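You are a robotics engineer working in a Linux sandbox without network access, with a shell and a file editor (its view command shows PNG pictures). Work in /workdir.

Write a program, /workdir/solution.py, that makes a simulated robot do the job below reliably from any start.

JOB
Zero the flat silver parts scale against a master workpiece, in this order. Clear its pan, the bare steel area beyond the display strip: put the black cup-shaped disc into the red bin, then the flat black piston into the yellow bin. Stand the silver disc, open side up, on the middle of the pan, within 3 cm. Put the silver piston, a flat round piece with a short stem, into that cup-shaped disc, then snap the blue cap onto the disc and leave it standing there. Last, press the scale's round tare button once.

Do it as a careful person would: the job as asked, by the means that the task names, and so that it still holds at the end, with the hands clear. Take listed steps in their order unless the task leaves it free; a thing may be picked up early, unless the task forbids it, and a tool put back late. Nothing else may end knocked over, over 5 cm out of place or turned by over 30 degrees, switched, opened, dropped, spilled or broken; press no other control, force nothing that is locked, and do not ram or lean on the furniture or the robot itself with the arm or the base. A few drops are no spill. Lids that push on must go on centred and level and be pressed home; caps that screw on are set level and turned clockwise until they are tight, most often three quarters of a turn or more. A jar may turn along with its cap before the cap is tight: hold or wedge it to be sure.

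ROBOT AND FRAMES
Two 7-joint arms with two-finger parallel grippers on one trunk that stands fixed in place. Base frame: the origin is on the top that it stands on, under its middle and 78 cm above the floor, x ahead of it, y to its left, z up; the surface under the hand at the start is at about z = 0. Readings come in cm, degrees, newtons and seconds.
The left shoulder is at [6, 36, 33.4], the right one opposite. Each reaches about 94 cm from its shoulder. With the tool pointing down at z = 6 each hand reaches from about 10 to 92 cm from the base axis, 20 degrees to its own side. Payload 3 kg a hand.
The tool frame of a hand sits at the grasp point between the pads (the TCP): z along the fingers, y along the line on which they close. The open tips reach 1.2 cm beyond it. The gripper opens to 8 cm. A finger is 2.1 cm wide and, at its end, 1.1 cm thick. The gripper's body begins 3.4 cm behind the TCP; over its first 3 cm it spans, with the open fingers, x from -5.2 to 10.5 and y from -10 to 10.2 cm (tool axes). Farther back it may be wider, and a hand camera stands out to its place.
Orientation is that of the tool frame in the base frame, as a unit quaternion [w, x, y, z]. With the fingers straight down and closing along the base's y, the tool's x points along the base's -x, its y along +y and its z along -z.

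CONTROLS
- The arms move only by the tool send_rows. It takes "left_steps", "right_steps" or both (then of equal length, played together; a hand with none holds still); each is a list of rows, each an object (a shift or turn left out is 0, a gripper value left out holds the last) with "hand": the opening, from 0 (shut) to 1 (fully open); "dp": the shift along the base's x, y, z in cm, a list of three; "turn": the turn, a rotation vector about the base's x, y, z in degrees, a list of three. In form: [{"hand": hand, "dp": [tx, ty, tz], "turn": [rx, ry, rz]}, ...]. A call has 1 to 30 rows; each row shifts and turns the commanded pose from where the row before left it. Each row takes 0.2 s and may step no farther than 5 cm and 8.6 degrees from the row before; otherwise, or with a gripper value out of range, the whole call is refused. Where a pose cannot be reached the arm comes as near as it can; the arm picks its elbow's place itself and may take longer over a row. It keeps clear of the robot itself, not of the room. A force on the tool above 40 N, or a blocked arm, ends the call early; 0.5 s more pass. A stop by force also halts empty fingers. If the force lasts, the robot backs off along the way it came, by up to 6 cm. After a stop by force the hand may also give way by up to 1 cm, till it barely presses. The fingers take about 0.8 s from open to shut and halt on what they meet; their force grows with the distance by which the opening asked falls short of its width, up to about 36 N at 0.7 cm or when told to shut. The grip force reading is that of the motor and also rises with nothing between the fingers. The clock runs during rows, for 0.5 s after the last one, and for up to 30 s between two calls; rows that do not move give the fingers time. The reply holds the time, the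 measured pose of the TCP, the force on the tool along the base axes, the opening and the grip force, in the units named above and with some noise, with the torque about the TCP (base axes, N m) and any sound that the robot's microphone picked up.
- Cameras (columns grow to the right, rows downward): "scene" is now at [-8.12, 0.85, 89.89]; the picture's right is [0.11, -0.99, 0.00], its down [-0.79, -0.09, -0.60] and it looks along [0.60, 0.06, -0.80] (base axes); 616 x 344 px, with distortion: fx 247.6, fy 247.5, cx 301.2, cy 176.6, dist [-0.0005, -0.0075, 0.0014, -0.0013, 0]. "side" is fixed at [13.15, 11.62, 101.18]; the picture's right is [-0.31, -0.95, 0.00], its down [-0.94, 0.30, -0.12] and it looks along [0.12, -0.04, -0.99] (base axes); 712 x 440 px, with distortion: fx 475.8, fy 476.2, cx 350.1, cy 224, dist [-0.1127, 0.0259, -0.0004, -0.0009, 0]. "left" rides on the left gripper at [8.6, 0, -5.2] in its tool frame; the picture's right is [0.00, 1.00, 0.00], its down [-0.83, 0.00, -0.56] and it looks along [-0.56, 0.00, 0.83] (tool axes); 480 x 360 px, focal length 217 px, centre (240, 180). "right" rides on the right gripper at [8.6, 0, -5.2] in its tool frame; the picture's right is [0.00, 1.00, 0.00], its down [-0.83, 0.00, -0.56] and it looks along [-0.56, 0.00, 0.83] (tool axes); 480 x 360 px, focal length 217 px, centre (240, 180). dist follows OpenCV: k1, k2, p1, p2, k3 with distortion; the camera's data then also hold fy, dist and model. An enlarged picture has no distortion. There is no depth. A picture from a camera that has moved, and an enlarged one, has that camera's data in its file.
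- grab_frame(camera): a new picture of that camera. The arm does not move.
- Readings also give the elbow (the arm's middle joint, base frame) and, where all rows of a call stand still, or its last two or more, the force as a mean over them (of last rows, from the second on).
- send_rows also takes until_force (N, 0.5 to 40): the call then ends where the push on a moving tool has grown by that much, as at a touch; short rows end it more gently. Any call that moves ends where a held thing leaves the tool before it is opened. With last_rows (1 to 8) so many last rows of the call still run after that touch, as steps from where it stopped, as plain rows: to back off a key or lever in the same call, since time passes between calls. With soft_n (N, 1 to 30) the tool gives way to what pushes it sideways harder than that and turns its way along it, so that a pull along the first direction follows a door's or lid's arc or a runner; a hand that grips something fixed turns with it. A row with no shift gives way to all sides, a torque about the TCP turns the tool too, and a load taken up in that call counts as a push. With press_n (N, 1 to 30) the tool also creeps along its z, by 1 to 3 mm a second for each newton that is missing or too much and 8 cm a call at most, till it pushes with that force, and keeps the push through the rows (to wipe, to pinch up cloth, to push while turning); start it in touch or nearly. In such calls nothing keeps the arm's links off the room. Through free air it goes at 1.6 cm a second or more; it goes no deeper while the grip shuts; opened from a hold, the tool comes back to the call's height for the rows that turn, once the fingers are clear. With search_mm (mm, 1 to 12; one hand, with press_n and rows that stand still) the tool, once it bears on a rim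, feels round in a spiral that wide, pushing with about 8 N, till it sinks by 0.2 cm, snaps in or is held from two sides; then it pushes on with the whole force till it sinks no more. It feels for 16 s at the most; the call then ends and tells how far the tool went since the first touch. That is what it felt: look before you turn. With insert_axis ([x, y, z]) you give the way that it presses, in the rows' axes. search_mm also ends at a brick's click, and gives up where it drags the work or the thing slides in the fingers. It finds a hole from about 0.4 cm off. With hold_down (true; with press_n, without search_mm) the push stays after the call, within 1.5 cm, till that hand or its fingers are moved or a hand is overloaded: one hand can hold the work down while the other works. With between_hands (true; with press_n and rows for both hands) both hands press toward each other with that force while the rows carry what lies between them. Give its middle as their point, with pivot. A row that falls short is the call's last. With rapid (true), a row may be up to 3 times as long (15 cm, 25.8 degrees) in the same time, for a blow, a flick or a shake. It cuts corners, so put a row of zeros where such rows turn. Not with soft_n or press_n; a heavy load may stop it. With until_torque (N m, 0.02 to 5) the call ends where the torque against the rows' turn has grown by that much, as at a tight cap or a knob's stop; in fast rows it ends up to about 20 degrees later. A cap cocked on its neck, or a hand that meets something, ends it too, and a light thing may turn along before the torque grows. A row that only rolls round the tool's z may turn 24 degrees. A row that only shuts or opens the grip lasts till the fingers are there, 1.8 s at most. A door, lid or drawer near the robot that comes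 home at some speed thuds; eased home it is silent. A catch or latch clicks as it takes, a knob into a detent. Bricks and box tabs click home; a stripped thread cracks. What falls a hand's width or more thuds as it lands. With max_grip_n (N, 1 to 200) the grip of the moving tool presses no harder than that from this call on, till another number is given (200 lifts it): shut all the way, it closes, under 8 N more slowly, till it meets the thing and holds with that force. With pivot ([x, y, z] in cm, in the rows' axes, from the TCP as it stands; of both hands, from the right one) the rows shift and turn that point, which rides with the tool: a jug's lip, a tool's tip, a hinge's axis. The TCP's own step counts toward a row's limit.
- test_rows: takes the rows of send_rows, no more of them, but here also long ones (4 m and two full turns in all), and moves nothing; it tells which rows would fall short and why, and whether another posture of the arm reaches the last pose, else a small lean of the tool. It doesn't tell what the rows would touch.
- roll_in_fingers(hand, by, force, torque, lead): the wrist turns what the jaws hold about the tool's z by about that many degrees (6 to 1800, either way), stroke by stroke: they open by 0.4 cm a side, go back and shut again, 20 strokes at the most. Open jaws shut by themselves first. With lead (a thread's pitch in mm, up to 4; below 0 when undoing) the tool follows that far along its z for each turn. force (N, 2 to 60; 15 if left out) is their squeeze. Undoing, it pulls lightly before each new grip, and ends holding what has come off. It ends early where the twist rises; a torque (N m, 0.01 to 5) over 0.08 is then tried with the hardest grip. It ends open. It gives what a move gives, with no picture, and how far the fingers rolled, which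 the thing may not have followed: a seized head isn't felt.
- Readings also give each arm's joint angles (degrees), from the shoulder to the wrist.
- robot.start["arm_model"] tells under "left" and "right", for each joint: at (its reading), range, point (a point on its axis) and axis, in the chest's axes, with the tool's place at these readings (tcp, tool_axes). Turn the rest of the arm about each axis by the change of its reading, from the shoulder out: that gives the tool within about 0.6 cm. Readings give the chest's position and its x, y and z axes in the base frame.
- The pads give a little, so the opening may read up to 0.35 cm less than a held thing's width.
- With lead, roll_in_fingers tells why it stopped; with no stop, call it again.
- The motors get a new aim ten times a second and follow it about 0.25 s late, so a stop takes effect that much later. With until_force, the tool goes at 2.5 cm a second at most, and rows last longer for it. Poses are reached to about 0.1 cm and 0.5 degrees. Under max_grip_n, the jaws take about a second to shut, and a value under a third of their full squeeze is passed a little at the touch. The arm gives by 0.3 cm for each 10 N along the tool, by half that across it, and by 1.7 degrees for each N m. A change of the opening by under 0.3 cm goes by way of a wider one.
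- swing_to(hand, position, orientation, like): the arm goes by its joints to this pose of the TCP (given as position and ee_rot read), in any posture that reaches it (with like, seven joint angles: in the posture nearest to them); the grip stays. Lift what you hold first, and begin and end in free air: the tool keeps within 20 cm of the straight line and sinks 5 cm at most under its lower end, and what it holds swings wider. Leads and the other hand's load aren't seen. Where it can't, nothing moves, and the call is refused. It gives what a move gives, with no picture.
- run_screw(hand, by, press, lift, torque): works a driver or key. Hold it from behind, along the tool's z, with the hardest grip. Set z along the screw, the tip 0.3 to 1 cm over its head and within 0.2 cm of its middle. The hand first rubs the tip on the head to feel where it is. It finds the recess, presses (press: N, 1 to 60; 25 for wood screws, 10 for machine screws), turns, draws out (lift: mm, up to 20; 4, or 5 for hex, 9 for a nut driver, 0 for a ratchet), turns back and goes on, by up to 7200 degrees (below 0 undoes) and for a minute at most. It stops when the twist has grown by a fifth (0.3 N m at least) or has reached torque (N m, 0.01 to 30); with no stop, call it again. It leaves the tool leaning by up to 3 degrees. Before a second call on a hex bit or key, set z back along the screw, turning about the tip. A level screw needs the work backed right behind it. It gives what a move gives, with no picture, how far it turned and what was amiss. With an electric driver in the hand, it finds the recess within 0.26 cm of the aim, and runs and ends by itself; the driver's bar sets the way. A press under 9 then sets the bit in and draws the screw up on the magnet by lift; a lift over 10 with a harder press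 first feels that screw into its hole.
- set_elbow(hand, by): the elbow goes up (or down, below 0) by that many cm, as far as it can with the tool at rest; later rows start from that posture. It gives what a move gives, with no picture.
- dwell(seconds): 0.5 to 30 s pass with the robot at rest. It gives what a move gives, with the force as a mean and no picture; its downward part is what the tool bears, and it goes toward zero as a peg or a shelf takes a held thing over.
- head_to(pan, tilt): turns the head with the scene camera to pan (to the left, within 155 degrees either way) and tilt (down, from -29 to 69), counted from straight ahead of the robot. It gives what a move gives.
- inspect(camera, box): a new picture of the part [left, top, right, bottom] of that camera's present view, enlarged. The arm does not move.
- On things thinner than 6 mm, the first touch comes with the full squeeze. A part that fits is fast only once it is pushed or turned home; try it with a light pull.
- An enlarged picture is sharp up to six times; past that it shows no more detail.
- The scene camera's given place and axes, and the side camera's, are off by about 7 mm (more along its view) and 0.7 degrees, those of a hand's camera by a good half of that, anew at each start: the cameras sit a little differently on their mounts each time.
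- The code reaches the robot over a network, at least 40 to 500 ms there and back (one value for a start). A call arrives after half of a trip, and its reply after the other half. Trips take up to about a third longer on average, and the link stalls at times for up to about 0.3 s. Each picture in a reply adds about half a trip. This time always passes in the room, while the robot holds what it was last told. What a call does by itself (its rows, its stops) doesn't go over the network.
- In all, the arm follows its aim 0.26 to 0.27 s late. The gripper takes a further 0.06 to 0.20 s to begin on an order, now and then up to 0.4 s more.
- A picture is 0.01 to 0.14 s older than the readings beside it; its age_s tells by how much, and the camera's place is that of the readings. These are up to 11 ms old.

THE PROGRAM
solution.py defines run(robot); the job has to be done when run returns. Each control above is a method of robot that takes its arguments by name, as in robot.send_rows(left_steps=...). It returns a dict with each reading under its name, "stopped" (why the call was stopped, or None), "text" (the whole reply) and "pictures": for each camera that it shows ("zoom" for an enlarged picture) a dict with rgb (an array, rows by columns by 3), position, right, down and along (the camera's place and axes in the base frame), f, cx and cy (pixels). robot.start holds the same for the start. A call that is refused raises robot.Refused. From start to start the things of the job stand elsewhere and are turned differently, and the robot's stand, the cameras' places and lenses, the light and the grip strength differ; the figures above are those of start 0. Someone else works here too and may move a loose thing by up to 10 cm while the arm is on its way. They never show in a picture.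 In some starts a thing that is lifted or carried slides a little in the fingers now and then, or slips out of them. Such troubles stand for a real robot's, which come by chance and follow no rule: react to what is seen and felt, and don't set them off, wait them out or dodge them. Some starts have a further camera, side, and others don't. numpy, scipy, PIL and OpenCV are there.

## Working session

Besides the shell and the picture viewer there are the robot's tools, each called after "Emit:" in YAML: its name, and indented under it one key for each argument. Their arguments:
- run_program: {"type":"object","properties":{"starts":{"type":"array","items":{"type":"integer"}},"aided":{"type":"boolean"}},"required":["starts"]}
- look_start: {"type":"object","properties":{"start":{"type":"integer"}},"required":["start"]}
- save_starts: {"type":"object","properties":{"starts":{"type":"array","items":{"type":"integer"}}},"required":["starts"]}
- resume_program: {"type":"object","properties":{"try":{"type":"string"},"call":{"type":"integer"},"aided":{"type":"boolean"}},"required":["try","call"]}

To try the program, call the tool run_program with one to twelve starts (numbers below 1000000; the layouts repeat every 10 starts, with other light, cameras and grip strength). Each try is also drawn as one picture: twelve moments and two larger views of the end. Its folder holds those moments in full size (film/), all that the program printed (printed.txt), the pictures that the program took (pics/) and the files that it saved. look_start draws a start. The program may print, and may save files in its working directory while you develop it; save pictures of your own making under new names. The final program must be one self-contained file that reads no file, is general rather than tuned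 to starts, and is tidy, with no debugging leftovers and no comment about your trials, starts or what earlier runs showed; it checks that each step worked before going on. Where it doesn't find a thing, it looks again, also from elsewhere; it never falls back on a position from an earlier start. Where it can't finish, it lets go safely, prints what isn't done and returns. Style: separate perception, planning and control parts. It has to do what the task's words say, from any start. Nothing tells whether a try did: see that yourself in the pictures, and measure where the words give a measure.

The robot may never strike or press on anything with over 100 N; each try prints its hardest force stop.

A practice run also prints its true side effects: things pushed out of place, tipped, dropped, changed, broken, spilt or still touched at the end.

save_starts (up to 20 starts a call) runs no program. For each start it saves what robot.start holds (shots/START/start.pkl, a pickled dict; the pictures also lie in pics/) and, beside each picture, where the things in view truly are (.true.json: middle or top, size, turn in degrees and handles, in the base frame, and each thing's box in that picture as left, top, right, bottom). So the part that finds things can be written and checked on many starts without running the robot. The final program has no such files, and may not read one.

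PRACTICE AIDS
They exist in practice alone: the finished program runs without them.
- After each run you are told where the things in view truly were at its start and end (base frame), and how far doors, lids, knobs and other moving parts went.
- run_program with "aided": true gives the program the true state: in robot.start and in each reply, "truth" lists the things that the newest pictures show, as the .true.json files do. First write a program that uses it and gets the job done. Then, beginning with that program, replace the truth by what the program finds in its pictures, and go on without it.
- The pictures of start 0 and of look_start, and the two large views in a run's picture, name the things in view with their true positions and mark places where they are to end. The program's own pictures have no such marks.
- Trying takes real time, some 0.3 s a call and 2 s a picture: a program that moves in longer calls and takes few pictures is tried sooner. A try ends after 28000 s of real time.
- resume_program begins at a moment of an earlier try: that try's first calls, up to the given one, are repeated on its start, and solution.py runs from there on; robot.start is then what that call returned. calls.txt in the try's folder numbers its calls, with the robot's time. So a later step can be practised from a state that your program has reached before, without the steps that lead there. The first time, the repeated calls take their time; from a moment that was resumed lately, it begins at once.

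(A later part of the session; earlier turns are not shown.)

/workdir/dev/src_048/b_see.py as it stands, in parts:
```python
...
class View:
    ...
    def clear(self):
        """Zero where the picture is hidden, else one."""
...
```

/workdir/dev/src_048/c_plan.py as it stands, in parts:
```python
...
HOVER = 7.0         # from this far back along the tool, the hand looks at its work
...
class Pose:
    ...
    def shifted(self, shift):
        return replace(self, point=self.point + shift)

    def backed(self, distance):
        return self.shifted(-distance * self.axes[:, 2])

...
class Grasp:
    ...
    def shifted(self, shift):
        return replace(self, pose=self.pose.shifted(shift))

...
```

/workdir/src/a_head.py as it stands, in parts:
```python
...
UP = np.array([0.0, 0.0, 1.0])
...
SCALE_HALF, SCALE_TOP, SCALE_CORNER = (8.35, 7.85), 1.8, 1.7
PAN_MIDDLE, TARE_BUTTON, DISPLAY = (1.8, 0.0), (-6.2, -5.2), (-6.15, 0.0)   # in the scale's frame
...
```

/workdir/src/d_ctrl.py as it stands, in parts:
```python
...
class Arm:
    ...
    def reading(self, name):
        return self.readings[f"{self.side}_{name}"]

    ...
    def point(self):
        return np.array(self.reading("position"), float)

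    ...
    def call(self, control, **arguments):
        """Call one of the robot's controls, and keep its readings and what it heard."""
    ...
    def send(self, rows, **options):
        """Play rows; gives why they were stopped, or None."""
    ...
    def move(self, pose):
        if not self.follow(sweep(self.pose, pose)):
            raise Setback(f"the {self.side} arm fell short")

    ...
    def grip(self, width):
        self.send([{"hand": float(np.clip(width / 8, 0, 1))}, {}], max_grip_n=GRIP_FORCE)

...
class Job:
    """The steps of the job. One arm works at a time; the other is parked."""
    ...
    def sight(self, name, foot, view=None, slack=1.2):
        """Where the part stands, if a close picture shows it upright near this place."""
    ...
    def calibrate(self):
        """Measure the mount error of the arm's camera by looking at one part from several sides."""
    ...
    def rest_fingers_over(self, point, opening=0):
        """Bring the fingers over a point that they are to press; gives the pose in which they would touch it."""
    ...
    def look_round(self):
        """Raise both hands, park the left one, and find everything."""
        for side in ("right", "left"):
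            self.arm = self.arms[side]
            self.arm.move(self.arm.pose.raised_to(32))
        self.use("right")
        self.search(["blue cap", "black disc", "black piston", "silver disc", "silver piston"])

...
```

```bash
cd /workdir; cat build.py; cat src/z_extra.py; grep -n "def plan_press" -A28 src/c_plan.py; for d in runs/04[569]_*3; do echo $d; grep -B5 "^tare" $d/log.txt | cut -c1-120; done
```

```text
import re,sys
s=''.join(open('/workdir/src/'+f).read() for f in ('a_head.py','b_see.py','c_plan.py','d_ctrl.py'))
if 'final' in sys.argv:
    s=re.sub(r'^ *LOG\(.*\n','',s,flags=re.M); s=re.sub(r'^.*# LOG\n\n?','',s,flags=re.M)
else:
    s+='''

def LOG(*a):
    with open("log.txt","a") as f: f.write(" ".join(str(x) for x in a).replace("np.float64","")+"\\n")
def DUMP(*a):
    import pickle
    with open("dump.pkl","ab") as f: pickle.dump(a,f)
def run(robot):
    for side in SHOULDERS:
        if side not in robot.start["pictures"]: robot.start["pictures"][side]=robot.grab_frame(camera=side)["pictures"][side]
    Job(robot).run()
'''
    if 'extra' in sys.argv: s+=open('/workdir/src/z_extra.py').read()
open('/workdir/solution.py','w').write(s)

_take = Job.take
_rng = None
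_drops = set()
def take(self, name, spots, tilt=0):
    _take(self, name, spots, tilt)
    if name in _drops: return
    _drops.add(name)
    w, arm = self.world, self.arm; rng = np.random.default_rng(int(w.scale.x * 7 + len(_drops) + 1000 * abs(arm.robot.start["pictures"]["scene"]["position"][0])))
    free = free_spots(w, w.pan_middle())
    for k in range(40):
        if rng.random() < 0.45:
            p = w.scale.point((rng.uniform(-6, 6), rng.choice([-1, 1]) * 8.4)); pitch = rng.uniform(0, 30); z = 5.5
        else:
            p = free[rng.integers(len(free))][1]; pitch = rng.uniform(55, 75) if "cap" not in name else 25; z = p[2] + 6.0
        if any(flat_distance(p, f) < 7 for f in w.parts.values()): continue
        pose = Pose(p * [1, 1, 0] + z * UP, bearing(arm.side, p) + rng.uniform(-30, 30), pitch)
        if strain(arm.side, pose) < 3 and Obstacles(w).gaps(pose, tool_points(arm.side, 6, arm.load)).min() > 0.5 and self.reach(pose, 9): break
    arm.load = None; arm.grip(6); arm.robot.dwell(seconds=2)
    arm.move(arm.pose.raised_to(14))
    t = arm.robot.grab_frame(camera=arm.side)
    info = [(x.get("centre"), x.get("tilt")) for x in t["truth"] if x["name"] == name.split()[1] and x["centre"][2] < 9 and all(flat_distance(x["centre"], f) > 2 for f in w.parts.values())]
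    print("DROP", name, info); LOG("DROP", name, info)
    raise Setback("dropped")
Job.take = take
330:def plan_press(world, point, opening, side_costs):
331-    """The arm and the pose with which the shut fingertips, or one of the open ones, best rest on a point."""
332-    def resting(yaw, pitch):
333-        tip = (0, -opening / 2 - 0.55, FINGER_TIP) if opening else (0.9 * np.clip(pitch / 10, -1, 1), 0, FINGER_TIP)
334-        return Pose(point - Pose(point, yaw, pitch).axes @ tip, yaw, pitch)
335-
336-    obstacles, most_lean = Obstacles(world, world.parts_at(point)), 5 if opening else 15
337-    plans = [(*best_stance(side, obstacles, tool_points(side, opening),
338-                           [(cost + 0.3 * abs(pitch), resting(yaw, pitch))
339-                            for yaw in headings(side, point) for pitch in range(-most_lean, most_lean + 1, 5)]), side)
340-             for side, cost in side_costs.items()]
341-    _, pose, side = min(plans, key=lambda plan: plan[0])
342-    return side, pose
343-
344-
345-def plan_look(side, world, point, yaw, opening, distance=HOVER + 2):
346-    """A free pose from which the hand's camera sees a point from near by, with about this yaw."""
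347-    options = [(0.03 * abs(heading - yaw) + 0.1 * abs(pitch) + 0.3 * more,
348-                Pose(point, heading, pitch).backed(distance + more))
349-               for heading in headings(side, point) for pitch in (0, -15, 15) for more in (0, 4, 8, 14)]
350-    return best_stance(side, Obstacles(world), tool_points(side, opening), options, approach=(0, 3, 6))[1]
351-
352-
353-def plan_survey(side, world, vantage):
354-    """A free pose near a vantage point from which the hand's camera looks down on the table, or None."""
355-    options = [(0.1 * abs(pitch + 15) + 0.02 * abs(yaw) + 0.2 * abs(dx) + 0.2 * abs(dy),
356-                Pose(np.add(vantage, (dx, dy, 0.0)), yaw, pitch))
357-               for dx, dy, yaw, pitch in itertools.product((0, 6, 12), (0, -8, 8), (0, -30, 30), (-15, -25, 0))]
358-    return best_stance(side, Obstacles(world), tool_points(side, 8), options, approach=(0,))[1]
runs/045_start83
sight tare button [12.79  0.74  1.8 ] -> [12.68  0.84  1.64] 0.73
J right [52, 1, 27, 161, -1, 18, -100] [12.9, 0.8, 10.3]
J right [59, 15, 14, 158, -25, 8, -82] [12.7, 0.7, 4.4]
J right [60, 16, 13, 157, -26, 8, -81] [12.8, 0.8, 3.8]
J right [60, 16, 13, 157, -27, 8, -81] [12.9, 0.8, 3.7]
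tare None ['heard: click'] [ 0.13 -0.06  0.43]
runs/046_start93
sight tare button [12.96  0.85  1.8 ] -> [12.82  0.94  1.73] 0.76
J right [41, 1, 38, 161, -2, 18, -89] [12.9, 0.8, 10.4]
J right [51, 16, 21, 157, -33, 10, -66] [12.8, 1.1, 4.4]
J right [52, 17, 19, 157, -35, 9, -66] [12.9, 0.8, 3.9]
J right [52, 17, 18, 157, -36, 9, -65] [13.0, 0.7, 3.6]
tare None ['heard: click'] [ 0.08 -0.19  0.4 ]
runs/049_start103
J right [33, 2, 46, 160, -6, 18, -96] [12.9, 1.0, 10.1]
J right [46, 16, 25, 156, -39, 11, -72] [12.8, 0.9, 4.4]
J right [48, 17, 22, 156, -41, 10, -70] [12.9, 0.8, 3.9]
J right [50, 19, 20, 155, -44, 9, -68] [12.9, 1.0, 3.1]
TEXT stopped in row 20 (right hand): the force on the tool passed its limit at 40 N (the readings are from after the sto
tare stopped in row 20 (right hand): the force on the tool passed its limit at 40 N (the readings are from after the sto
```

View /workdir/runs/049_start103/film.png

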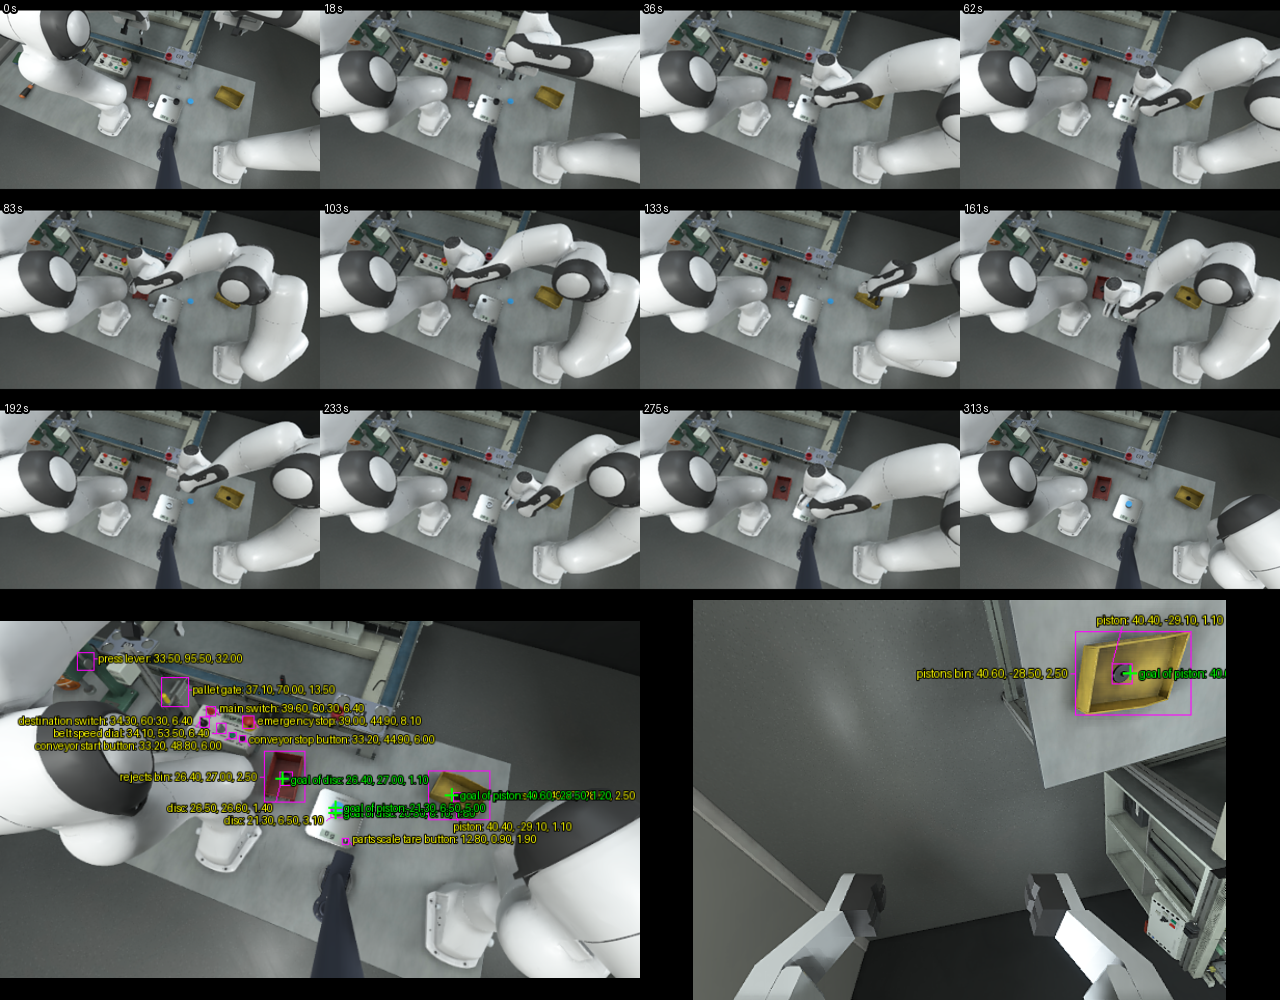

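```bash
cd /workdir; cp solution.py dev/sol_049.py; cat > solution.py <<'E'
import numpy as np
def run(robot):
    s = robot.start
    print("start", s["right_position"], s["right_wrist_force"], s["right_joint angles"])
    r = robot.send_rows(right_steps=[{"dp": [0, 0, -0.05]}] * 26 + [{"dp": [0, 0, 0.3]}] * 2, until_force=2.5, last_rows=2)
    print(r["text"][:1200])
    for k in range(1):
        r = robot.send_rows(right_steps=[{"dp": [0, 0, 3.75-r["right_position"][2]]}, {}, {}])
        print(r["right_position"], r["right_wrist_force"])
    for k in range(16):
        r = robot.send_rows(right_steps=[{"dp": [0, 0, -0.06]}, {}, {}])
        print(k, r["right_position"], r["right_wrist_force"], r["right_moment"], r["right_joint angles"], r["stopped"], [l for l in r["text"].splitlines() if "heard" in l])
E
```

```text
(no output)
```

Emit:
resume_program:
  try: "049_start103"
  call: 162

```text
start 103: the program ran to its end; ended at 315 s after 18 calls; force stops 0; side effects: scale tare is still touched; picture: runs/050_start103/film.png
truly, at the start (base frame, cm): disc middle [25.1, 2.6, 2.9], turned -81.0 degrees; rejects bin middle [26.4, 27.0, 2.5], turned -171.0 degrees; piston middle [23.5, 10.1, 2.6], turned 99.0 degrees; pistons bin middle [40.6, -28.5, 2.5], turned 78.0 degrees; disc middle [17.5, 17.0, 1.3], turned 0.0 degrees; parts scale pan top [20.8, 6.1, 1.8], turned -90.0 degrees; piston middle [36.9, 4.2, 0.8], turned -70.0 degrees; parts scale tare button middle [12.8, 0.9, 1.9], slid to -0.0 (shut 0.0, open 0.2); emergency stop middle [39.0, 44.9, 8.1], slid to 0.0 (shut 0.0, open 0.8); disc middle [46.4, 16.1, 16.1], turned 0.0 degrees; conveyor stop button middle [33.2, 44.9, 6.0], slid to -0.0 (shut 0.0, open 0.4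); conveyor start button middle [33.2, 48.8, 6.0], slid to -0.0 (shut 0.0, open 0.4); belt speed dial middle [34.1, 53.5, 6.4], turned to 0.0 degrees (shut -45.0, open 45.0); main switch middle [39.6, 60.3, 6.4], turned to 90.0 degrees (shut 0.0, open 90.0); pallet plate middle [49.5, 9.8, 13.0], turned 0.0 degrees; destination switch middle [34.3, 60.3, 6.4], turned to -45.0 degrees (shut -45.0, open 45.0)
truly, at the end (base frame, cm): disc middle [26.5, 26.6, 1.4], turned -60.0 degrees; rejects bin middle [26.4, 27.0, 2.5], turned -171.0 degrees; piston middle [40.4, -29.1, 1.1], turned 39.0 degrees; pistons bin middle [40.6, -28.5, 2.5], turned 78.0 degrees; disc middle [21.0, 6.1, 3.1], turned -4.0 degrees; parts scale pan top [20.8, 6.1, 1.8], turned -90.0 degrees; piston middle [21.0, 6.1, 3.1], turned -66.0 degrees; parts scale tare button middle [12.8, 0.9, 1.7], slid to 0.2 (shut 0.0, open 0.2); parts scale middle [19.0, 6.1, 0.9], turned -90.0 degrees; cap middle [29.6, -6.3, 0.4], turned 1.0 degrees; pallet gate middle [37.1, 70.0, 13.5], slid to 0.0 (shut 0.0, open 2.4); destination switch middle [34.3, 60.3, 6.4], turned to -45.0 degrees (shut -45.0, open 45.0); belt speed dial middle [34.1, 53.5, 6.4], turned to 0.0 degrees (shut -45.0, open 45.0); main switch middle [39.6, 60.3, 6.4], turned to 90.0 degrees (shut 0.0, open 90.0); emergency stop middle [39.0, 44.9, 8.1], slid to 0.0 (shut 0.0, open 0.8); conveyor start button middle [33.2, 48.8, 6.0], slid to -0.0 (shut 0.0, open 0.4)
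truly, parts that move: parts scale tare button slides from 0 (shut) to 2 (open) mm: -0 at the start, -0 to 2 on the way, 2 at the end; emergency stop slides from 0 (shut) to 8 (open) mm: 0 at the start, 0 to 0 on the way, 0 at the end; conveyor stop button slides from 0 (shut) to 4 (open) mm: -0 at the start, -0 to -0 on the way, -0 at the end; conveyor start button slides from 0 (shut) to 4 (open) mm: -0 at the start, -0 to -0 on the way, -0 at the end; belt speed dial turns from -45 (shut) to 45 (open) degrees: 0 at the start, 0 to 0 on the way, 0 at the end; main switch turns from 0 (shut) to 90 (open) degrees: 90 at the start, 90 to 90 on the way, 90 at the end; destination switch turns from -45 (shut) to 45 (open) degrees: -45 at the start, -45 to -45 on the way, -45 at the end; pallet gate slides from 0 (shut) to 24 (open) mm: 0 at the start, 0 to 0 on the way, 0 at the end
0.0
left_joint angles: [-20.9, -39.5, -12.6, 141.2, -7.9, 77.4, -9.2]
left_elbow: [-7.66, 32.9, 62.69]
right_position: [13.1, 1.04, 3.82]
right_ee_rot: [-0.001, 0.996, -0.002, 0.092]
right_wrist_force: [-0.8, 0.1, -0.8]
right_moment: [-0.02, 0.02, -0.01]
right_grip_width: 0.0
right_grasp_force: 13.1
right_joint angles: [28.7, 22.7, 42.2, 151.4, -74.8, 25.7, -39.4]
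right_elbow: [19.05, -22.63, 60.04]
right joints allow a turn about the tool's z of: [40.0, -50.0]
a touch in row 15; it went on from row 27
chest position: [-0.01, 0.0, 33.41]
chest axes: [[1.0, 0.0, 0.0], [0.0, 1.0, 0.0], [0.0, 0.0, 1.0]]
head pan, tilt: [20.4, 68.8]
heard: click
[13.11, 1.03, 3.71] [0.1, 0.2, 0.9]
0 [13.12, 1.03, 3.71] [0.5, -0.8, 0.1] [-0.04, 0.01, 0.01] [28.8, 22.9, 42.0, 151.3, -75.2, 25.7, -39.1] None []
1 [13.12, 1.03, 3.71] [-0.6, 0.1, 0.2] [-0.01, 0.0, 0.0] [28.8, 22.9, 42.0, 151.3, -75.2, 25.7, -39.1] None []
2 [13.09, 1.08, 3.56] [0.6, 0.4, -0.6] [0.03, 0.01, -0.02] [29.1, 23.3, 41.7, 151.1, -75.7, 25.8, -38.8] None []
3 [13.09, 1.08, 3.56] [-0.4, 0.4, 0.3] [0.0, 0.02, 0.03] [29.1, 23.3, 41.7, 151.1, -75.7, 25.8, -38.8] None []
4 [13.08, 1.07, 3.46] [0.6, -0.3, -0.5] [0.0, -0.02, 0.04] [29.2, 23.6, 41.5, 150.9, -76.0, 25.9, -38.5] None []
5 [13.08, 1.07, 3.46] [0.2, -0.8, 0.4] [-0.01, -0.01, 0.0] [29.2, 23.6, 41.5, 150.9, -76.0, 25.9, -38.5] None []
6 [13.08, 1.06, 3.36] [0.1, 0.2, 0.8] [-0.02, 0.0, -0.01] [29.3, 23.7, 41.4, 150.9, -76.3, 25.9, -38.3] None []
7 [13.08, 1.08, 3.31] [-0.4, -0.5, 1.7] [0.0, 0.02, 0.0] [29.4, 23.9, 41.3, 150.8, -76.5, 25.9, -38.2] None ['heard: click']
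8 [13.08, 1.08, 3.26] [-0.1, 0.4, 2.2] [0.02, 0.0, 0.01] [29.5, 24.0, 41.2, 150.7, -76.6, 26.0, -38.0] None []
9 [13.1, 1.08, 3.22] [-0.5, -0.5, 2.0] [-0.02, 0.01, -0.02] [29.5, 24.1, 41.1, 150.7, -76.8, 26.0, -37.9] None []
10 [13.1, 1.08, 3.21] [-0.1, 0.1, 3.3] [-0.01, -0.01, 0.02] [29.6, 24.1, 41.1, 150.7, -76.8, 26.0, -37.9] None []
11 [13.1, 1.08, 3.2] [1.6, 0.0, 7.5] [-0.03, 0.05, 0.02] [29.6, 24.2, 41.1, 150.7, -76.8, 25.9, -37.9] None []
12 [13.1, 1.08, 3.2] [0.8, -0.7, 7.5] [0.01, 0.08, 0.02] [29.6, 24.2, 41.1, 150.7, -76.8, 25.9, -37.9] None []
13 [13.1, 1.08, 3.19] [0.3, -1.9, 11.2] [-0.03, 0.1, 0.02] [29.6, 24.2, 41.1, 150.7, -76.8, 25.9, -37.9] None []
14 [13.1, 1.08, 3.19] [0.2, -2.5, 10.1] [-0.01, 0.08, 0.0] [29.6, 24.2, 41.1, 150.7, -76.8, 25.9, -37.9] None []
15 [13.09, 1.08, 3.19] [3.1, -1.6, 13.7] [-0.06, 0.06, -0.01] [29.6, 24.2, 41.0, 150.7, -77.0, 25.9, -37.7] None []
```

```bash
cd /workdir; cp dev/sol_049.py solution.py; sed -n 1,215p src/c_plan.py
```

```text
# ======================================================================================
# Planning
# ======================================================================================

SHOULDERS = {"left": np.array([6.0, 36.0, 33.4]), "right": np.array([6.0, -36.0, 33.4])}
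OUTWARD = {"left": 1, "right": -1}
HOVER = 7.0         # from this far back along the tool, the hand looks at its work
MOST_SLIDE = 1.6    # a part that slides farther down in the fingers falls out
MARGIN = 0.5        # kept round what has been seen, where there is room for it
TIGHT_MARGIN = 0.15
LOW_PITCHES = (-50, 30)     # how far the hand can lean with its fingertips near the table
# How the hand looks at a part to measure its camera's mount: turn, distance, and how far it aims aside.
CAMERA_CHECK_LOOKS = ((0, 17, 0), (-85, 10, 2), (-85, 5, 0), (0, 9, -3), (85, 10, -2), (85, 5, 0), (0, 5, 0))

# The conveyor and what stands by it, as boxes in the pallet's frame.
STATION = (((-5.75, -9.25, 14.5), (5.75, 9.25, 15.2)),      # pallet
           ((-4.8, -8, 10.8), (4.8, 8, 14.5)),              # its carrier
           ((-5.2, -8.4, 15.2), (5.2, 8.4, 17.4)),          # workpieces on it
           ((-4.5, -9, 0), (3, -2.5, 10.8)),                # leg
           ((-2.5, -9, 6), (60, 80, 11)),                   # beams
           ((-9.5, 22, 0), (-2, 30, 13.5)),                 # sensor bracket
           ((-21, 31, 0), (-8, 56, 7)),                     # control panel
           ((-12.7, 33, 0), (-8.3, 37.3, 8.7)))             # emergency stop
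CAMERA_POLE = ((-12, -2.5, 0), (6.5, 2.5, 100))
ARM_BASE_RADIUS, ARM_BASE_TOP = 10.3, 42.0      # with the room that the robot keeps round itself

# The left hand and wrist without the fingers, as boxes in the tool frame; the right ones mirror them.
HAND = (((-3.2, -10.2, -9.5), (3.2, 10.2, -3.4)),
        ((-5.2, -3.2, -8.0), (-3.2, 3.2, -3.8)),
        ((7.2, -1.3, -7.8), (10.5, 1.3, -4.2)),
        ((3.2, -1.3, -9.5), (9.0, 1.3, -6.0)),
        ((-5.0, 3.0, -15.0), (5.0, 9.5, -10.3)),
        ((-0.8, -10.8, -12.8), (0.8, -4.0, -7.0)))
WRIST = ((4.5, -15.5, -9.5), (5.6, -20.0, -15.5))           # radius, back, front


@dataclass(frozen=True)
class Pose:
    """A pose of the tool: pointing down, leant toward its heading by `pitch`, turned by `yaw`."""
    point: np.ndarray
    yaw: float = 0.0
    pitch: float = 0.0

    @property
    def axes(self):
        (c, d), (s, t) = np.cos(np.radians([self.yaw, self.pitch])), np.sin(np.radians([self.yaw, self.pitch]))
        return np.array([[-c * d, -s, c * t], [-s * d, c, s * t], [-t, 0, -d]])

    def shifted(self, shift):
        return replace(self, point=self.point + shift)

    def backed(self, distance):
        return self.shifted(-distance * self.axes[:, 2])

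    def backed_to(self, z):
        return self.backed(max(z - self.point[2], 0) / -self.axes[2, 2])

    def raised_to(self, z):
        return self.shifted(max(z - self.point[2], 0) * UP)


HAND_POINTS = np.vstack([box_points(*box) for box in HAND] + [tube_points(*tube) for tube in WRIST])


@dataclass(frozen=True)
class Load:
    """A part in the fingers: its foot and its axis in the tool frame, and its width between the pads."""
    name: str
    foot: np.ndarray
    axis: np.ndarray
    width: float

    def points(self):
        points = np.vstack([tube_points(*solid[1:]) for solid in SHAPES[self.name].solids])
        return self.foot + points @ frame_about(self.axis).T

    @property
    def upright_pitch(self):
        """The lean of the tool at which the part stands upright."""
        return float(np.degrees(np.arctan2(-self.axis[0], -self.axis[2])))

    def pose_for(self, foot, yaw, pitch):
        """The pose that brings the part's foot to this place."""
        return Pose(foot - Pose(foot, yaw, pitch).axes @ self.foot, yaw, pitch)


def planned_load(name, pitch):
    """How a standing part sits in fingers that take it with this lean."""
    shape, lean = SHAPES[name], np.radians(abs(pitch))
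    height = max(shape.grip_height, shape.tip_height + FINGER_TIP * np.cos(lean) + 1.05 * np.sin(lean))
    axis = UP @ Pose(UP, 0, pitch).axes
    return Load(name, -height * axis, axis, shape.grip_width)


def tipped_load(name, axis, pose, waist):
    """A tipped part in the fingers, taken to stand the way it will be let go of: a black one as it lies,
    any other turned back as far as the hand can."""
    shape = SHAPES[name]
    load = Load(name, (waist - pose.point) @ pose.axes, axis @ pose.axes, 2 * shape.radius)
    pitch = pose.pitch if shape.colour == "black" else np.clip(load.upright_pitch, *LOW_PITCHES)
    axes = replace(pose, pitch=pitch).axes
    x, y, z = axes @ load.foot
    lowest = min(z - shape.waist_height(axes @ load.axis), -FINGER_TIP - 0.7)
    return replace(load, foot=[x, y, lowest] @ axes, axis=UP @ axes)


def tool_points(side, opening, load=None):
    """Points on the hand, its fingers and its load, in the tool frame."""
    parts = [HAND_POINTS * [1, OUTWARD[side], 1]] + [box_points(*box) for box in finger_boxes(opening)]
    return np.vstack(parts + ([load.points()] if load else []))


class Obstacles:
    """Everything known but the named parts, as upright boxes and cylinders, widened for safety."""

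    def __init__(self, world, without=(), margin=MARGIN):
        origin = Place(0, 0, 0)
        solids = [(origin, (-200, -200, -10), (200, 200, 0), 0), (origin, *CAMERA_POLE, 0)]
        solids += [(Place(x, y, 0), (0, 0, 0), (0, 0, ARM_BASE_TOP), ARM_BASE_RADIUS) for x, y, _ in SHOULDERS.values()]
        if world.pallet:
            solids += [(world.pallet, lower - 0.8 * margin * UP, upper + 0.8 * margin * UP, margin)
                       for lower, upper in STATION]
        if world.scale:
            solids.append((world.scale, (*np.negative(SCALE_HALF), 0), (*SCALE_HALF, SCALE_TOP), 0.6 * margin))
        x, y = BIN_HALF
        for place in world.bins.values():
            solids += [(place, (*lower, 0), (*upper, BIN_TOP), margin) for lower, upper in (
                ((-x, -y), (x, 0.3 - y)), ((-x, y - 0.3), (x, y)), ((-x, -y), (0.3 - x, y)), ((x - 0.3, -y), (x, y)))]
        solids += [(Place(*foot[:2], 0), (0, 0, 0), (0, 0, foot[2] + SHAPES[name].height), SHAPES[name].radius + 0.2)
                   for name, foot in world.parts.items() if name not in without]
        middles = [np.add(lower, upper) / 2 for _, lower, upper, _ in solids]
        self.middle = np.array([solid[0].point(middle, middle[2]) for solid, middle in zip(solids, middles)])
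        self.axes = np.array([turned(solid[0].yaw) for solid in solids])
        self.half = np.array([np.subtract(upper, lower) / 2 for _, lower, upper, _ in solids])
        self.margin = np.array([solid[3] for solid in solids])
        self.unreached = world.unreached

    def bar(self, side, pose):
        """Whether the arm has already failed to reach much the same pose."""
        return any(side == arm and flat_distance(pose.point, other.point) < 4
                   and abs(pose.yaw - other.yaw) < 15 and abs(pose.pitch - other.pitch) < 8
                   for arm, other in self.unreached)

    def distances(self, points, which=slice(None), height_weight=1.0):
        """How far each point is from each obstacle; below zero inside it."""
        out = np.abs((points - self.middle[which, None]) @ self.axes[which]) - self.half[which, None]
        beside = (np.hypot(np.maximum(out[..., 0], 0), np.maximum(out[..., 1], 0))
                  + np.minimum(np.maximum(out[..., 0], out[..., 1]), 0) - self.margin[which, None])
        above = height_weight * out[..., 2]
        return np.hypot(np.maximum(beside, 0), np.maximum(above, 0)) + np.minimum(np.maximum(beside, above), 0)

    def gaps(self, pose, points, height_weight=1.0):
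        """How far the tool's points stay from each obstacle. Heights are known best and may count for more."""
        gaps = self.distances(pose.backed(8).point[None])[:, 0] - 14
        near = gaps < 2
        gaps[near] = self.distances(pose.point + points @ pose.axes.T, near, height_weight).min(1)
        return gaps


def bearing(side, point):
    """The direction in which a point lies from a shoulder."""
    return float(np.degrees(np.arctan2(*(point - SHOULDERS[side])[1::-1])))


def strain(side, pose):
    """What a pose costs the arm; infinite where it is beyond its reach or its wrist's travel."""
    along = pose.axes[:, 2]
    flange = pose.point - 20.7 * along - SHOULDERS[side]
    inward = along * (flange @ along) - flange
    span = np.linalg.norm(flange + 8.8 * inward / np.linalg.norm(inward))
    twist = OUTWARD[side] * (bearing(side, pose.point) - pose.yaw)
    if not (23 < span < 70.5 and -105 < twist < 170):
        return np.inf
    return max(30 - span, 0) + 0.5 * max(span - 65, 0) + (twist / 110) ** 2


def headings(side, point):
    """The yaws that are tried for the hand at a point."""
    return 10.0 * np.round(bearing(side, point) / 10) + np.arange(-170, 171, 10)


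def best_stance(side, obstacles, points, options, approach=(0, 1.5, 3, 5, HOVER, 10, 13)):
    """Of the (cost, pose) options, the cheapest once reach and room along its approach are counted."""
    ranked = [(cost + max(strain(side, pose), strain(side, pose.backed(min(approach[-1], HOVER + 2)))), pose)
              for cost, pose in options if not obstacles.bar(side, pose)]
    best = (np.inf, None)
    for cost, pose in sorted(ranked, key=lambda option: option[0]):
        if cost >= best[0]:
            break
        gaps = np.inf
        for some, distance in itertools.product((points[::13], points), approach):
            gaps = np.minimum(gaps, obstacles.gaps(pose.backed(distance), some, 2.0))
            if gaps.min() < -0.02:
                break
        else:
            cost += 1.5 * np.sum(np.maximum(1.5 - gaps, 0) ** 2)
            best = min(best, (cost, pose), key=lambda option: option[0])
    return best


def bin_spots(place):
    """Places for a part's foot in a bin, each with its cost: off the middle or above the floor is worse."""
    return [(0.3 * abs(along) + 1.2 * drop, place.point((along, 0), BIN_FLOOR + drop))
            for along in (0, -2, 2, -3.5, 3.5) for drop in (0, 1, 2)]


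def free_spots(world, near):
    """Level places on the table or the pan with nothing else near by, each with its cost."""
    points = Grid(near, 14, 2.0).points().reshape(-1, 3)
    points[:, 2] = world.floor(points)
    room = Obstacles(world).distances(points + 0.05 * UP, height_weight=100).min(0)
    level = world.scale.covers(points, SCALE_HALF, -2.5) & (world.scale.local(points)[:, 0] > -2) | (points[:, 2] == 0)
    return [(0.3 * flat_distance(point, near) - gap, point) for point, gap in zip(points[level], room[level])
            if gap > 2.6 and all(flat_distance(point, other) > 5 for other in world.taken)]
```

```bash
cd /workdir; cp src/z_extra.py dev/z_extra_tip.py; cat > src/z_extra.py <<'E'

def run(robot):
    job = Job(robot); job.look_round(); job.calibrate()
    world, arm, name = job.world, job.arm, "tare button"
    print(robot.start["arm_model"]["right"]["range"])
    button = world.scale.point(TARE_BUTTON, SCALE_TOP)
    world.parts.pop("black disc"); world.parts.pop("black piston")
    pose = job.rest_fingers_over(button + 0.25 * UP)
    print(pose, job.arm.side, arm.reading("joint angles"))
    foot = job.sight(name, button); pose = pose.shifted(foot - button)
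    p = pose.backed(HOVER)
    arm.grip(0)
    for like in ([33, 2, 46, 160, -6, 18, -96], [52, 1, 27, 161, -1, 18, -100]):
        arm.move(p)
        try: arm.call(robot.swing_to, hand="right", position=p.point.tolist(), like=like, orientation=np.roll(Rotation.from_matrix(p.axes).as_quat(), 1).tolist())
        except Setback as e: print(e)
        for k in range(7):
            arm.move(pose.shifted(1.2 * UP)); a = (arm.point - pose.point).round(2)
            arm.move(pose.shifted(0.6 * UP)); b = (arm.point - pose.point).round(2)
            arm.sounds.clear()
            arm.send([{"dp": [0, 0, -0.05]}] * 26 + [{"dp": [0, 0, 0.3]}] * 2, until_force=2.5, last_rows=2)
            print(a, b, (arm.point - pose.point).round(2), np.round(arm.reading("joint angles")).astype(int), (arm.readings["stopped"] or "")[:70], [l[:20] for l in arm.readings["text"].splitlines() if "touch" in l], len(arm.sounds))
            arm.move(pose.backed(3 + 4 * (k % 2)))
E
python build.py extra
```

```text
(no output)
```

Emit:
run_program:
  starts: [103]
  aided: true

```text
start 103: the program ran to its end; ended at 227 s after 106 calls; force stops 0; side effects: none; picture: runs/051_start103/film.png
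truly, at the start (base frame, cm): disc middle [25.1, 2.6, 2.9], turned -81.0 degrees; rejects bin middle [26.4, 27.0, 2.5], turned -171.0 degrees; piston middle [23.5, 10.1, 2.6], turned 99.0 degrees; pistons bin middle [40.6, -28.5, 2.5], turned 78.0 degrees; disc middle [17.5, 17.0, 1.3], turned 0.0 degrees; parts scale pan top [20.8, 6.1, 1.8], turned -90.0 degrees; piston middle [36.9, 4.2, 0.8], turned -70.0 degrees; parts scale tare button middle [12.8, 0.9, 1.9], slid to -0.0 (shut 0.0, open 0.2); emergency stop middle [39.0, 44.9, 8.1], slid to 0.0 (shut 0.0, open 0.8); disc middle [46.4, 16.1, 16.1], turned 0.0 degrees; conveyor stop button middle [33.2, 44.9, 6.0], slid to -0.0 (shut 0.0, open 0.4); conveyor start button middle [33.2, 48.8, 6.0], slid to -0.0 (shut 0.0, open 0.4); belt speed dial middle [34.1, 53.5, 6.4], turned to 0.0 degrees (shut -45.0, open 45.0); main switch middle [39.6, 60.3, 6.4], turned to 90.0 degrees (shut 0.0, open 90.0); pallet plate middle [49.5, 9.8, 13.0], turned 0.0 degrees; destination switch middle [34.3, 60.3, 6.4], turned to -45.0 degrees (shut -45.0, open 45.0)
truly, at the end (base frame, cm): disc middle [25.1, 2.6, 2.9], turned -81.0 degrees; rejects bin middle [26.4, 27.0, 2.5], turned -171.0 degrees; piston middle [23.5, 10.1, 2.6], turned 99.0 degrees; pistons bin middle [40.6, -28.5, 2.5], turned 78.0 degrees; disc middle [17.5, 17.0, 1.3], turned 0.0 degrees; parts scale pan top [20.8, 6.1, 1.8], turned -90.0 degrees; piston middle [36.9, 4.2, 0.8], turned -70.0 degrees; parts scale tare button middle [12.8, 0.9, 1.9], slid to -0.0 (shut 0.0, open 0.2); parts scale middle [19.0, 6.1, 0.9], turned -90.0 degrees; cap middle [29.5, -6.0, 0.4], turned 0.0 degrees; pallet gate middle [37.1, 70.0, 13.5], slid to 0.0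 (shut 0.0, open 2.4); destination switch middle [34.3, 60.3, 6.4], turned to -45.0 degrees (shut -45.0, open 45.0); belt speed dial middle [34.1, 53.5, 6.4], turned to 0.0 degrees (shut -45.0, open 45.0); main switch middle [39.6, 60.3, 6.4], turned to 90.0 degrees (shut 0.0, open 90.0); emergency stop middle [39.0, 44.9, 8.1], slid to 0.0 (shut 0.0, open 0.8); conveyor start button middle [33.2, 48.8, 6.0], slid to -0.0 (shut 0.0, open 0.4)
truly, parts that move: parts scale tare button slides from 0 (shut) to 2 (open) mm: -0 at the start, -0 to -0 on the way, -0 at the end; emergency stop slides from 0 (shut) to 8 (open) mm: 0 at the start, 0 to 0 on the way, 0 at the end; conveyor stop button slides from 0 (shut) to 4 (open) mm: -0 at the start, -0 to -0 on the way, -0 at the end; conveyor start button slides from 0 (shut) to 4 (open) mm: -0 at the start, -0 to -0 on the way, -0 at the end; belt speed dial turns from -45 (shut) to 45 (open) degrees: 0 at the start, 0 to 0 on the way, 0 at the end; main switch turns from 0 (shut) to 90 (open) degrees: 90 at the start, 90 to 90 on the way, 90 at the end; destination switch turns from -45 (shut) to 45 (open) degrees: -45 at the start, -45 to -45 on the way, -45 at the end; pallet gate slides from 0 (shut) to 24 (open) mm: 0 at the start, 0 to 0 on the way, 0 at the end
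[[-164.0, 164.0], [-99.0, 99.0], [-164.0, 164.0], [6.0, 174.0], [-164.0, 164.0], [-33.0, 179.0], [-209.0, 119.0]]
Pose(point=array([12.85,  0.55,  3.25]), yaw=np.float64(180.0), pitch=0) right [26.7, 1.1, 51.9, 161.4, -2.9, 17.9, -98.3]
[ 0.09 -0.09  1.14] [ 0.06 -0.    0.63] [-0.05 -0.03  0.49] [ 48  18  23 156 -42  10 -70]  ['a touch in row 16; i'] 1
[-0.11 -0.07  1.25] [-0.02  0.03  0.56] [ 0.03 -0.    0.38] [ 47  18  23 155 -41  11 -70]  ['a touch in row 20; i'] 1
[-0.01  0.14  1.21] [-0.02 -0.04  0.59] [-0.01 -0.03  0.37] [ 45  19  25 155 -44  11 -68]  ['a touch in row 20; i'] 1
[ 0.02 -0.01  1.36] [-0.05 -0.03  0.5 ] [0.   0.08 0.45] [ 44  19  25 155 -44  11 -68]  ['a touch in row 17; i'] 1
[ 0.04 -0.05  1.22] [ 0.06 -0.04  0.52] [-0.01  0.05  0.53] [ 41  19  28 155 -47  13 -66]  ['a touch in row 19; i'] 1
[ 0.07 -0.01  1.2 ] [-0.01 -0.05  0.55] [-0.03 -0.07  0.33] [ 42  19  27 155 -48  12 -65]  ['a touch in row 19; i'] 1
[ 0.01 -0.07  1.21] [ 0.04 -0.05  0.62] [0.   0.01 0.32] [ 40  20  28 154 -49  12 -64]  ['a touch in row 21; i'] 1
[-0.08  0.07  1.06] [ 0.12 -0.    0.59] [ 0.15 -0.08  0.44] [ 50  18  20 156 -41  10 -70]  ['a touch in row 22; i'] 1
[-0.14  0.05  1.23] [ 0.03 -0.07  0.54] [ 0.02 -0.04  0.39] [ 49  18  22 156 -40  10 -71]  ['a touch in row 19; i'] 1
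[0.03 0.07 1.18] [-0.03 -0.03  0.63] [-0.05 -0.15  0.38] [ 46  18  24 156 -42  11 -70]  ['a touch in row 21; i'] 1
[0.02 0.08 1.4 ] [-0.05 -0.04  0.54] [-0.07  0.03  0.46] [ 46  18  24 155 -42  11 -70]  ['a touch in row 14; i'] 1
[ 0.04 -0.01  1.18] [-0.06 -0.15  0.65] [-0.1  -0.06  0.38] [ 46  19  24 155 -46  11 -67]  ['a touch in row 21; i'] 1
[ 0.04 -0.06  1.19] [-0.04 -0.06  0.56] [ 0.06 -0.1   0.31] [ 44  19  25 155 -44  11 -68]  ['a touch in row 20; i'] 1
[-0.01 -0.08  1.13] [-0.03  0.02  0.58] [0.05 0.07 0.4 ] [ 40  20  29 154 -49  13 -65]  ['a touch in row 19; i'] 1
```

```bash
cd /workdir; cp dev/z_extra_tip.py src/z_extra.py; python build.py; grep -v "^J" runs/049_start101/log.txt | cut -c1-170 | sed -n 1,26p; echo; grep -v "^J" runs/049_start108/log.txt | grep -E "^(TEST|no way|UNWIND|gone|survey|plan|SETBACK|calibrated)" | cut -c1-190
```

```text
pallet (26.0,4.2,-4) 0.2
sight blue cap [ 36.7 -12.    0. ] -> [ 36.81 -12.11  -0.24] 0.72
sight black disc [25.85 -5.85  1.8 ] -> [25.84 -6.04  1.37] 0.69
sight black piston [30.45  4.65  1.8 ] -> [30.44  4.6   2.1 ] 0.79
sight silver disc [24.2 16.5  0. ] -> [24.21 16.85 -0.56] 0.71
sight silver piston [39.   4.4  0. ] -> [39.25  4.47 -0.57] 0.78
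survey (31, 0, 28) (26.2,-0.3,0) None {'red': (29.9,30.7,11), 'yellow': (35.7,-23.3,-2)} {'blue cap': [36.7, -12.0, 0.0], 'black disc': [25.8, -6.0, 1.8], 'black piston':
pallet (54.2,10.0,0) 0.62
survey (53, 4, 36) (26.2,-0.3,0) (54.2,10.0,0) {'red': (29.9,30.7,11), 'yellow': (35.7,-23.3,-2)} {'blue cap': [36.7, -12.0, 0.0], 'black disc': [25.8, -6.0, 1.8], 'black
plan black disc ('right', Pose(point=array([25.8105984 , -5.95834636,  3.78694717]), yaw=(60.0), pitch=(-5.0)), 5.8)
calibrated silver disc right [-0.25  0.16 -0.35] [-0.36 -0.03  0.44] [0.12 0.08 0.45 0.1  0.09 0.07 0.09]
follow yellow (35.8,-24.0,-4) 0.15 0.0
scale (26.4,-0.4,0) 0.71 0.71
sight black disc [25.81 -5.96  1.8 ] -> [25.94 -6.27  1.87] 0.76
sight black disc [25.96 -6.24  1.8 ] -> [25.58 -6.25  1.7 ] 0.04
SETBACK the black disc was no longer under the fingers [26.28 -5.72 10.88] 82.2
plan black disc ('right', Pose(point=array([25.96149033, -6.23761428,  3.78694717]), yaw=(60.0), pitch=(-5.0)), 5.8)
follow yellow (35.8,-24.0,-4) 0.15 0.0
scale (26.4,-0.4,0) 0.71 0.71
sight black disc [25.96 -6.24  1.8 ] -> [26.78 -7.02  1.42] 0.09
sight black disc [31.46 -1.09  1.8 ] -> [31.41 -1.01  1.93] 0.73
survey ((25.961490328508564), (-6.237614278826724), 24) (26.5,-0.5,0) (54.2,10.0,0) {'red': (29.9,30.7,11), 'yellow': (35.7,-23.3,-2)} {'blue cap': [36.7, -12.0, 0.0], 'b
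plan black disc ('right', Pose(point=array([31.46922016, -0.98405679,  3.7       ]), yaw=(60.0), pitch=(0.0)), 5.8)
scale (26.4,-0.4,-1) 0.57 0.57
sight black disc [31.47 -0.98  1.8 ] -> [31.31 -1.    1.85] 0.7
sight black disc [31.32 -0.97  1.8 ] -> [31.29 -1.04  1.88] 0.64

survey (31, 0, 28) (21.5,-7.6,1) None {'red': (23.5,18.1,205)} {'blue cap': [31.6, -19.2, 0.0], 'black disc': [22.0, -12.5, 1.8], 'black piston': [23.1, -4.1, 1.8], 'silver disc': [14.9, 6.3
survey (53, 4, 36) (21.5,-7.6,1) (49.2,5.0,0) {'red': (23.5,18.1,205)} {'blue cap': [31.6, -19.2, 0.0], 'black disc': [22.0, -12.5, 1.8], 'black piston': [23.1, -4.1, 1.8], 'silver disc': [1
survey (38, 20, 30) (21.5,-7.6,1) (49.2,5.0,0) {'red': (23.5,18.1,205)} {'blue cap': [31.6, -19.2, 0.0], 'black disc': [22.0, -12.5, 1.8], 'black piston': [23.1, -4.1, 1.8], 'silver disc': [
survey (38, -18, 30) (21.5,-7.6,1) (49.2,5.0,0) {'red': (23.5,18.1,205), 'yellow': (27.5,-35.1,221)} {'blue cap': [31.6, -19.2, 0.0], 'black disc': [22.0, -12.5, 1.8], 'black piston': [23.1,
plan black disc ('right', Pose(point=array([ 22.02529014, -12.5414375 ,   3.93087099]), yaw=(60.0), pitch=(-15.0)), 5.8)
calibrated silver disc right [ 0.06  0.28 -1.06] [-0.49 -0.49  0.4 ] [0.18 0.28 0.1  0.09 0.08 0.14 0.13]
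plan black piston ('left', Pose(point=array([23.12216413, -4.1183415 ,  3.77      ]), yaw=(-70.0), pitch=(0.0)), 2.6)
calibrated blue cap left [-0.22 -0.41  0.58] [ 0.25 -0.03  0.37] [0.16 0.13 0.15 0.19 0.14 0.1  0.07]
survey ((23.122164126745812), (-4.118341502133459), 24) (21.4,-7.8,0) (49.2,5.0,0) {'red': (23.6,18.7,203), 'yellow': (27.5,-35.1,221)} {'blue cap': [31.6, -19.2, 0.0], 'silver disc': [14.9,
plan black piston ('left', Pose(point=array([16.44470155, -2.29760327,  3.77      ]), yaw=(-60.0), pitch=(0.0)), 2.6)
TEST left Pose(point=array([ 27.49655391, -35.11419772,   2.25029152]), yaw=(-50.0), pitch=(-0.3397123201558117)) left hand would fall short: row 25, 26 (row 25: the arm would meet the other
TEST left Pose(point=array([ 27.49655391, -35.11419772,   2.25029152]), yaw=(-50.0), pitch=(-0.3397123201558117)) left hand would fall short: row 25, 26 (row 25: the arm would meet the other
TEST left Pose(point=array([ 27.49655391, -35.11419772,   2.25029152]), yaw=(-50.0), pitch=(-0.3397123201558117)) left hand would fall short: row 26 (row 26: the arm would meet the other arm
TEST left Pose(point=array([ 27.49655391, -35.11419772,   2.25029152]), yaw=(-50.0), pitch=(-0.3397123201558117)) left hand would fall short: row 25, 26 (row 25: the arm would meet the other
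TEST left Pose(point=array([ 27.49655391, -35.11419772,   2.25029152]), yaw=(-50.0), pitch=(-0.3397123201558117)) left hand would fall short: row 24, 25 (row 24: the arm would meet the other
TEST left Pose(point=array([ 27.49655391, -35.11419772,   2.25029152]), yaw=(-50.0), pitch=(-0.3397123201558117)) left hand would fall short: row 24, 25 (row 24: the arm would meet the other
TEST left Pose(point=array([ 27.49655391, -35.11419772,   2.25029152]), yaw=(-50.0), pitch=(-0.3397123201558117)) left hand would fall short: row 24 (row 24: the arm would meet the other arm
TEST left Pose(point=array([ 27.49655391, -35.11419772,   2.25029152]), yaw=(-50.0), pitch=(-0.3397123201558117)) left hand would fall short: row 24, 25 (row 24: the arm would meet the other
TEST left Pose(point=array([ 27.49655391, -35.11419772,   2.25029152]), yaw=(-50.0), pitch=(-0.3397123201558117)) left hand would fall short: row 23, 24, 26 (row 23: the arm would meet the o
TEST left Pose(point=array([ 27.49655391, -35.11419772,   2.25029152]), yaw=(-50.0), pitch=(-0.3397123201558117)) left hand would fall short: row 23, 24, 25, 26, 27, 28, 29, 30 (row 23: the 
TEST left Pose(point=array([ 27.49655391, -35.11419772,   2.25029152]), yaw=(-50.0), pitch=(-0.3397123201558117)) left hand would fall short: row 24, 25, 26, 27, 28, 29, 30 (row 24: the arm 
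TEST left Pose(point=array([ 27.49655391, -35.11419772,   2.25029152]), yaw=(-50.0), pitch=(-0.3397123201558117)) left hand would fall short: row 24, 25, 26, 27, 28, 29, 30 (row 24: the arm 
TEST left Pose(point=array([ 27.49655391, -35.11419772,   2.25029152]), yaw=(-50.0), pitch=(-0.3397123201558117)) left hand would fall short: row 25, 26, 27, 28, 29, 30 (row 25: the arm woul
TEST left Pose(point=array([ 27.49655391, -35.11419772,   2.25029152]), yaw=(-50.0), pitch=(-0.3397123201558117)) left hand would fall short: row 25, 26, 27, 28, 29, 30 (row 25: the arm woul
no way Pose(point=array([16.45, -2.34,  3.75]), yaw=(-59.99179934739878), pitch=(-0.3397123201558117)) Pose(point=array([ 27.49655391, -35.11419772,   9.15029152]), yaw=(-50.0), pitch=(-0.33
TEST left Pose(point=array([ 27.49666612, -35.11406399,   2.25029152]), yaw=(-30.0), pitch=(-0.3397123201558117)) left hand would fall short: row 25, 26 (row 25: the arm would meet the other
TEST left Pose(point=array([ 27.49666612, -35.11406399,   2.25029152]), yaw=(-30.0), pitch=(-0.3397123201558117)) left hand would fall short: row 25, 26 (row 25: the arm would meet the other
TEST left Pose(point=array([ 27.49666612, -35.11406399,   2.25029152]), yaw=(-30.0), pitch=(-0.3397123201558117)) left hand would fall short: row 26 (row 26: the arm would meet the other arm
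TEST left Pose(point=array([ 27.49666612, -35.11406399,   2.25029152]), yaw=(-30.0), pitch=(-0.3397123201558117)) left hand would fall short: row 26 (row 26: the arm would meet the other arm
TEST left Pose(point=array([ 27.49666612, -35.11406399,   2.25029152]), yaw=(-30.0), pitch=(-0.3397123201558117)) left hand would fall short: row 24, 25 (row 24: the arm would meet the other
TEST left Pose(point=array([ 27.49666612, -35.11406399,   2.25029152]), yaw=(-30.0), pitch=(-0.3397123201558117)) left hand would fall short: row 24, 25 (row 24: the arm would meet the other
TEST left Pose(point=array([ 27.49666612, -35.11406399,   2.25029152]), yaw=(-30.0), pitch=(-0.3397123201558117)) left hand would fall short: row 24 (row 24: the arm would meet the other arm
TEST left Pose(point=array([ 27.49666612, -35.11406399,   2.25029152]), yaw=(-30.0), pitch=(-0.3397123201558117)) left hand would fall short: row 24, 25 (row 24: the arm would meet the other
TEST left Pose(point=array([ 27.49666612, -35.11406399,   2.25029152]), yaw=(-30.0), pitch=(-0.3397123201558117)) left hand would fall short: row 23, 24, 26 (row 23: the arm would meet the o
TEST left Pose(point=array([ 27.49666612, -35.11406399,   2.25029152]), yaw=(-30.0), pitch=(-0.3397123201558117)) left hand would fall short: row 23, 24, 25, 26, 27, 28, 29, 30 (row 23: the 
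TEST left Pose(point=array([ 27.49666612, -35.11406399,   2.25029152]), yaw=(-30.0), pitch=(-0.3397123201558117)) left hand would fall short: row 24, 25, 26, 27, 28, 29, 30 (row 24: the arm 
TEST left Pose(point=array([ 27.49666612, -35.11406399,   2.25029152]), yaw=(-30.0), pitch=(-0.3397123201558117)) left hand would fall short: row 24, 25, 26, 27, 28, 29, 30 (row 24: the arm 
TEST left Pose(point=array([ 27.49666612, -35.11406399,   2.25029152]), yaw=(-30.0), pitch=(-0.3397123201558117)) left hand would fall short: row 25, 26, 27, 28, 29, 30 (row 25: the arm woul
TEST left Pose(point=array([ 27.49666612, -35.11406399,   2.25029152]), yaw=(-30.0), pitch=(-0.3397123201558117)) left hand would fall short: row 25, 26, 27, 28, 29, 30 (row 25: the arm woul
no way Pose(point=array([16.45, -2.34,  3.75]), yaw=(-59.99179934739878), pitch=(-0.3397123201558117)) Pose(point=array([ 27.49666612, -35.11406399,   9.15029152]), yaw=(-30.0), pitch=(-0.33
plan silver disc ('left', Pose(point=array([14.91229653,  6.29284898,  2.        ]), yaw=(-110.0), pitch=(-5.0)), 5.8)
plan silver piston ('left', Pose(point=array([39.01912942,  0.80819495,  2.20087099]), yaw=(0.0), pitch=(15.0)), 2.6)
plan blue cap ('left', Pose(point=array([ 31.6050352 , -19.16497032,   1.55      ]), yaw=(-70.0), pitch=np.int64(0)), 5.8)
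```

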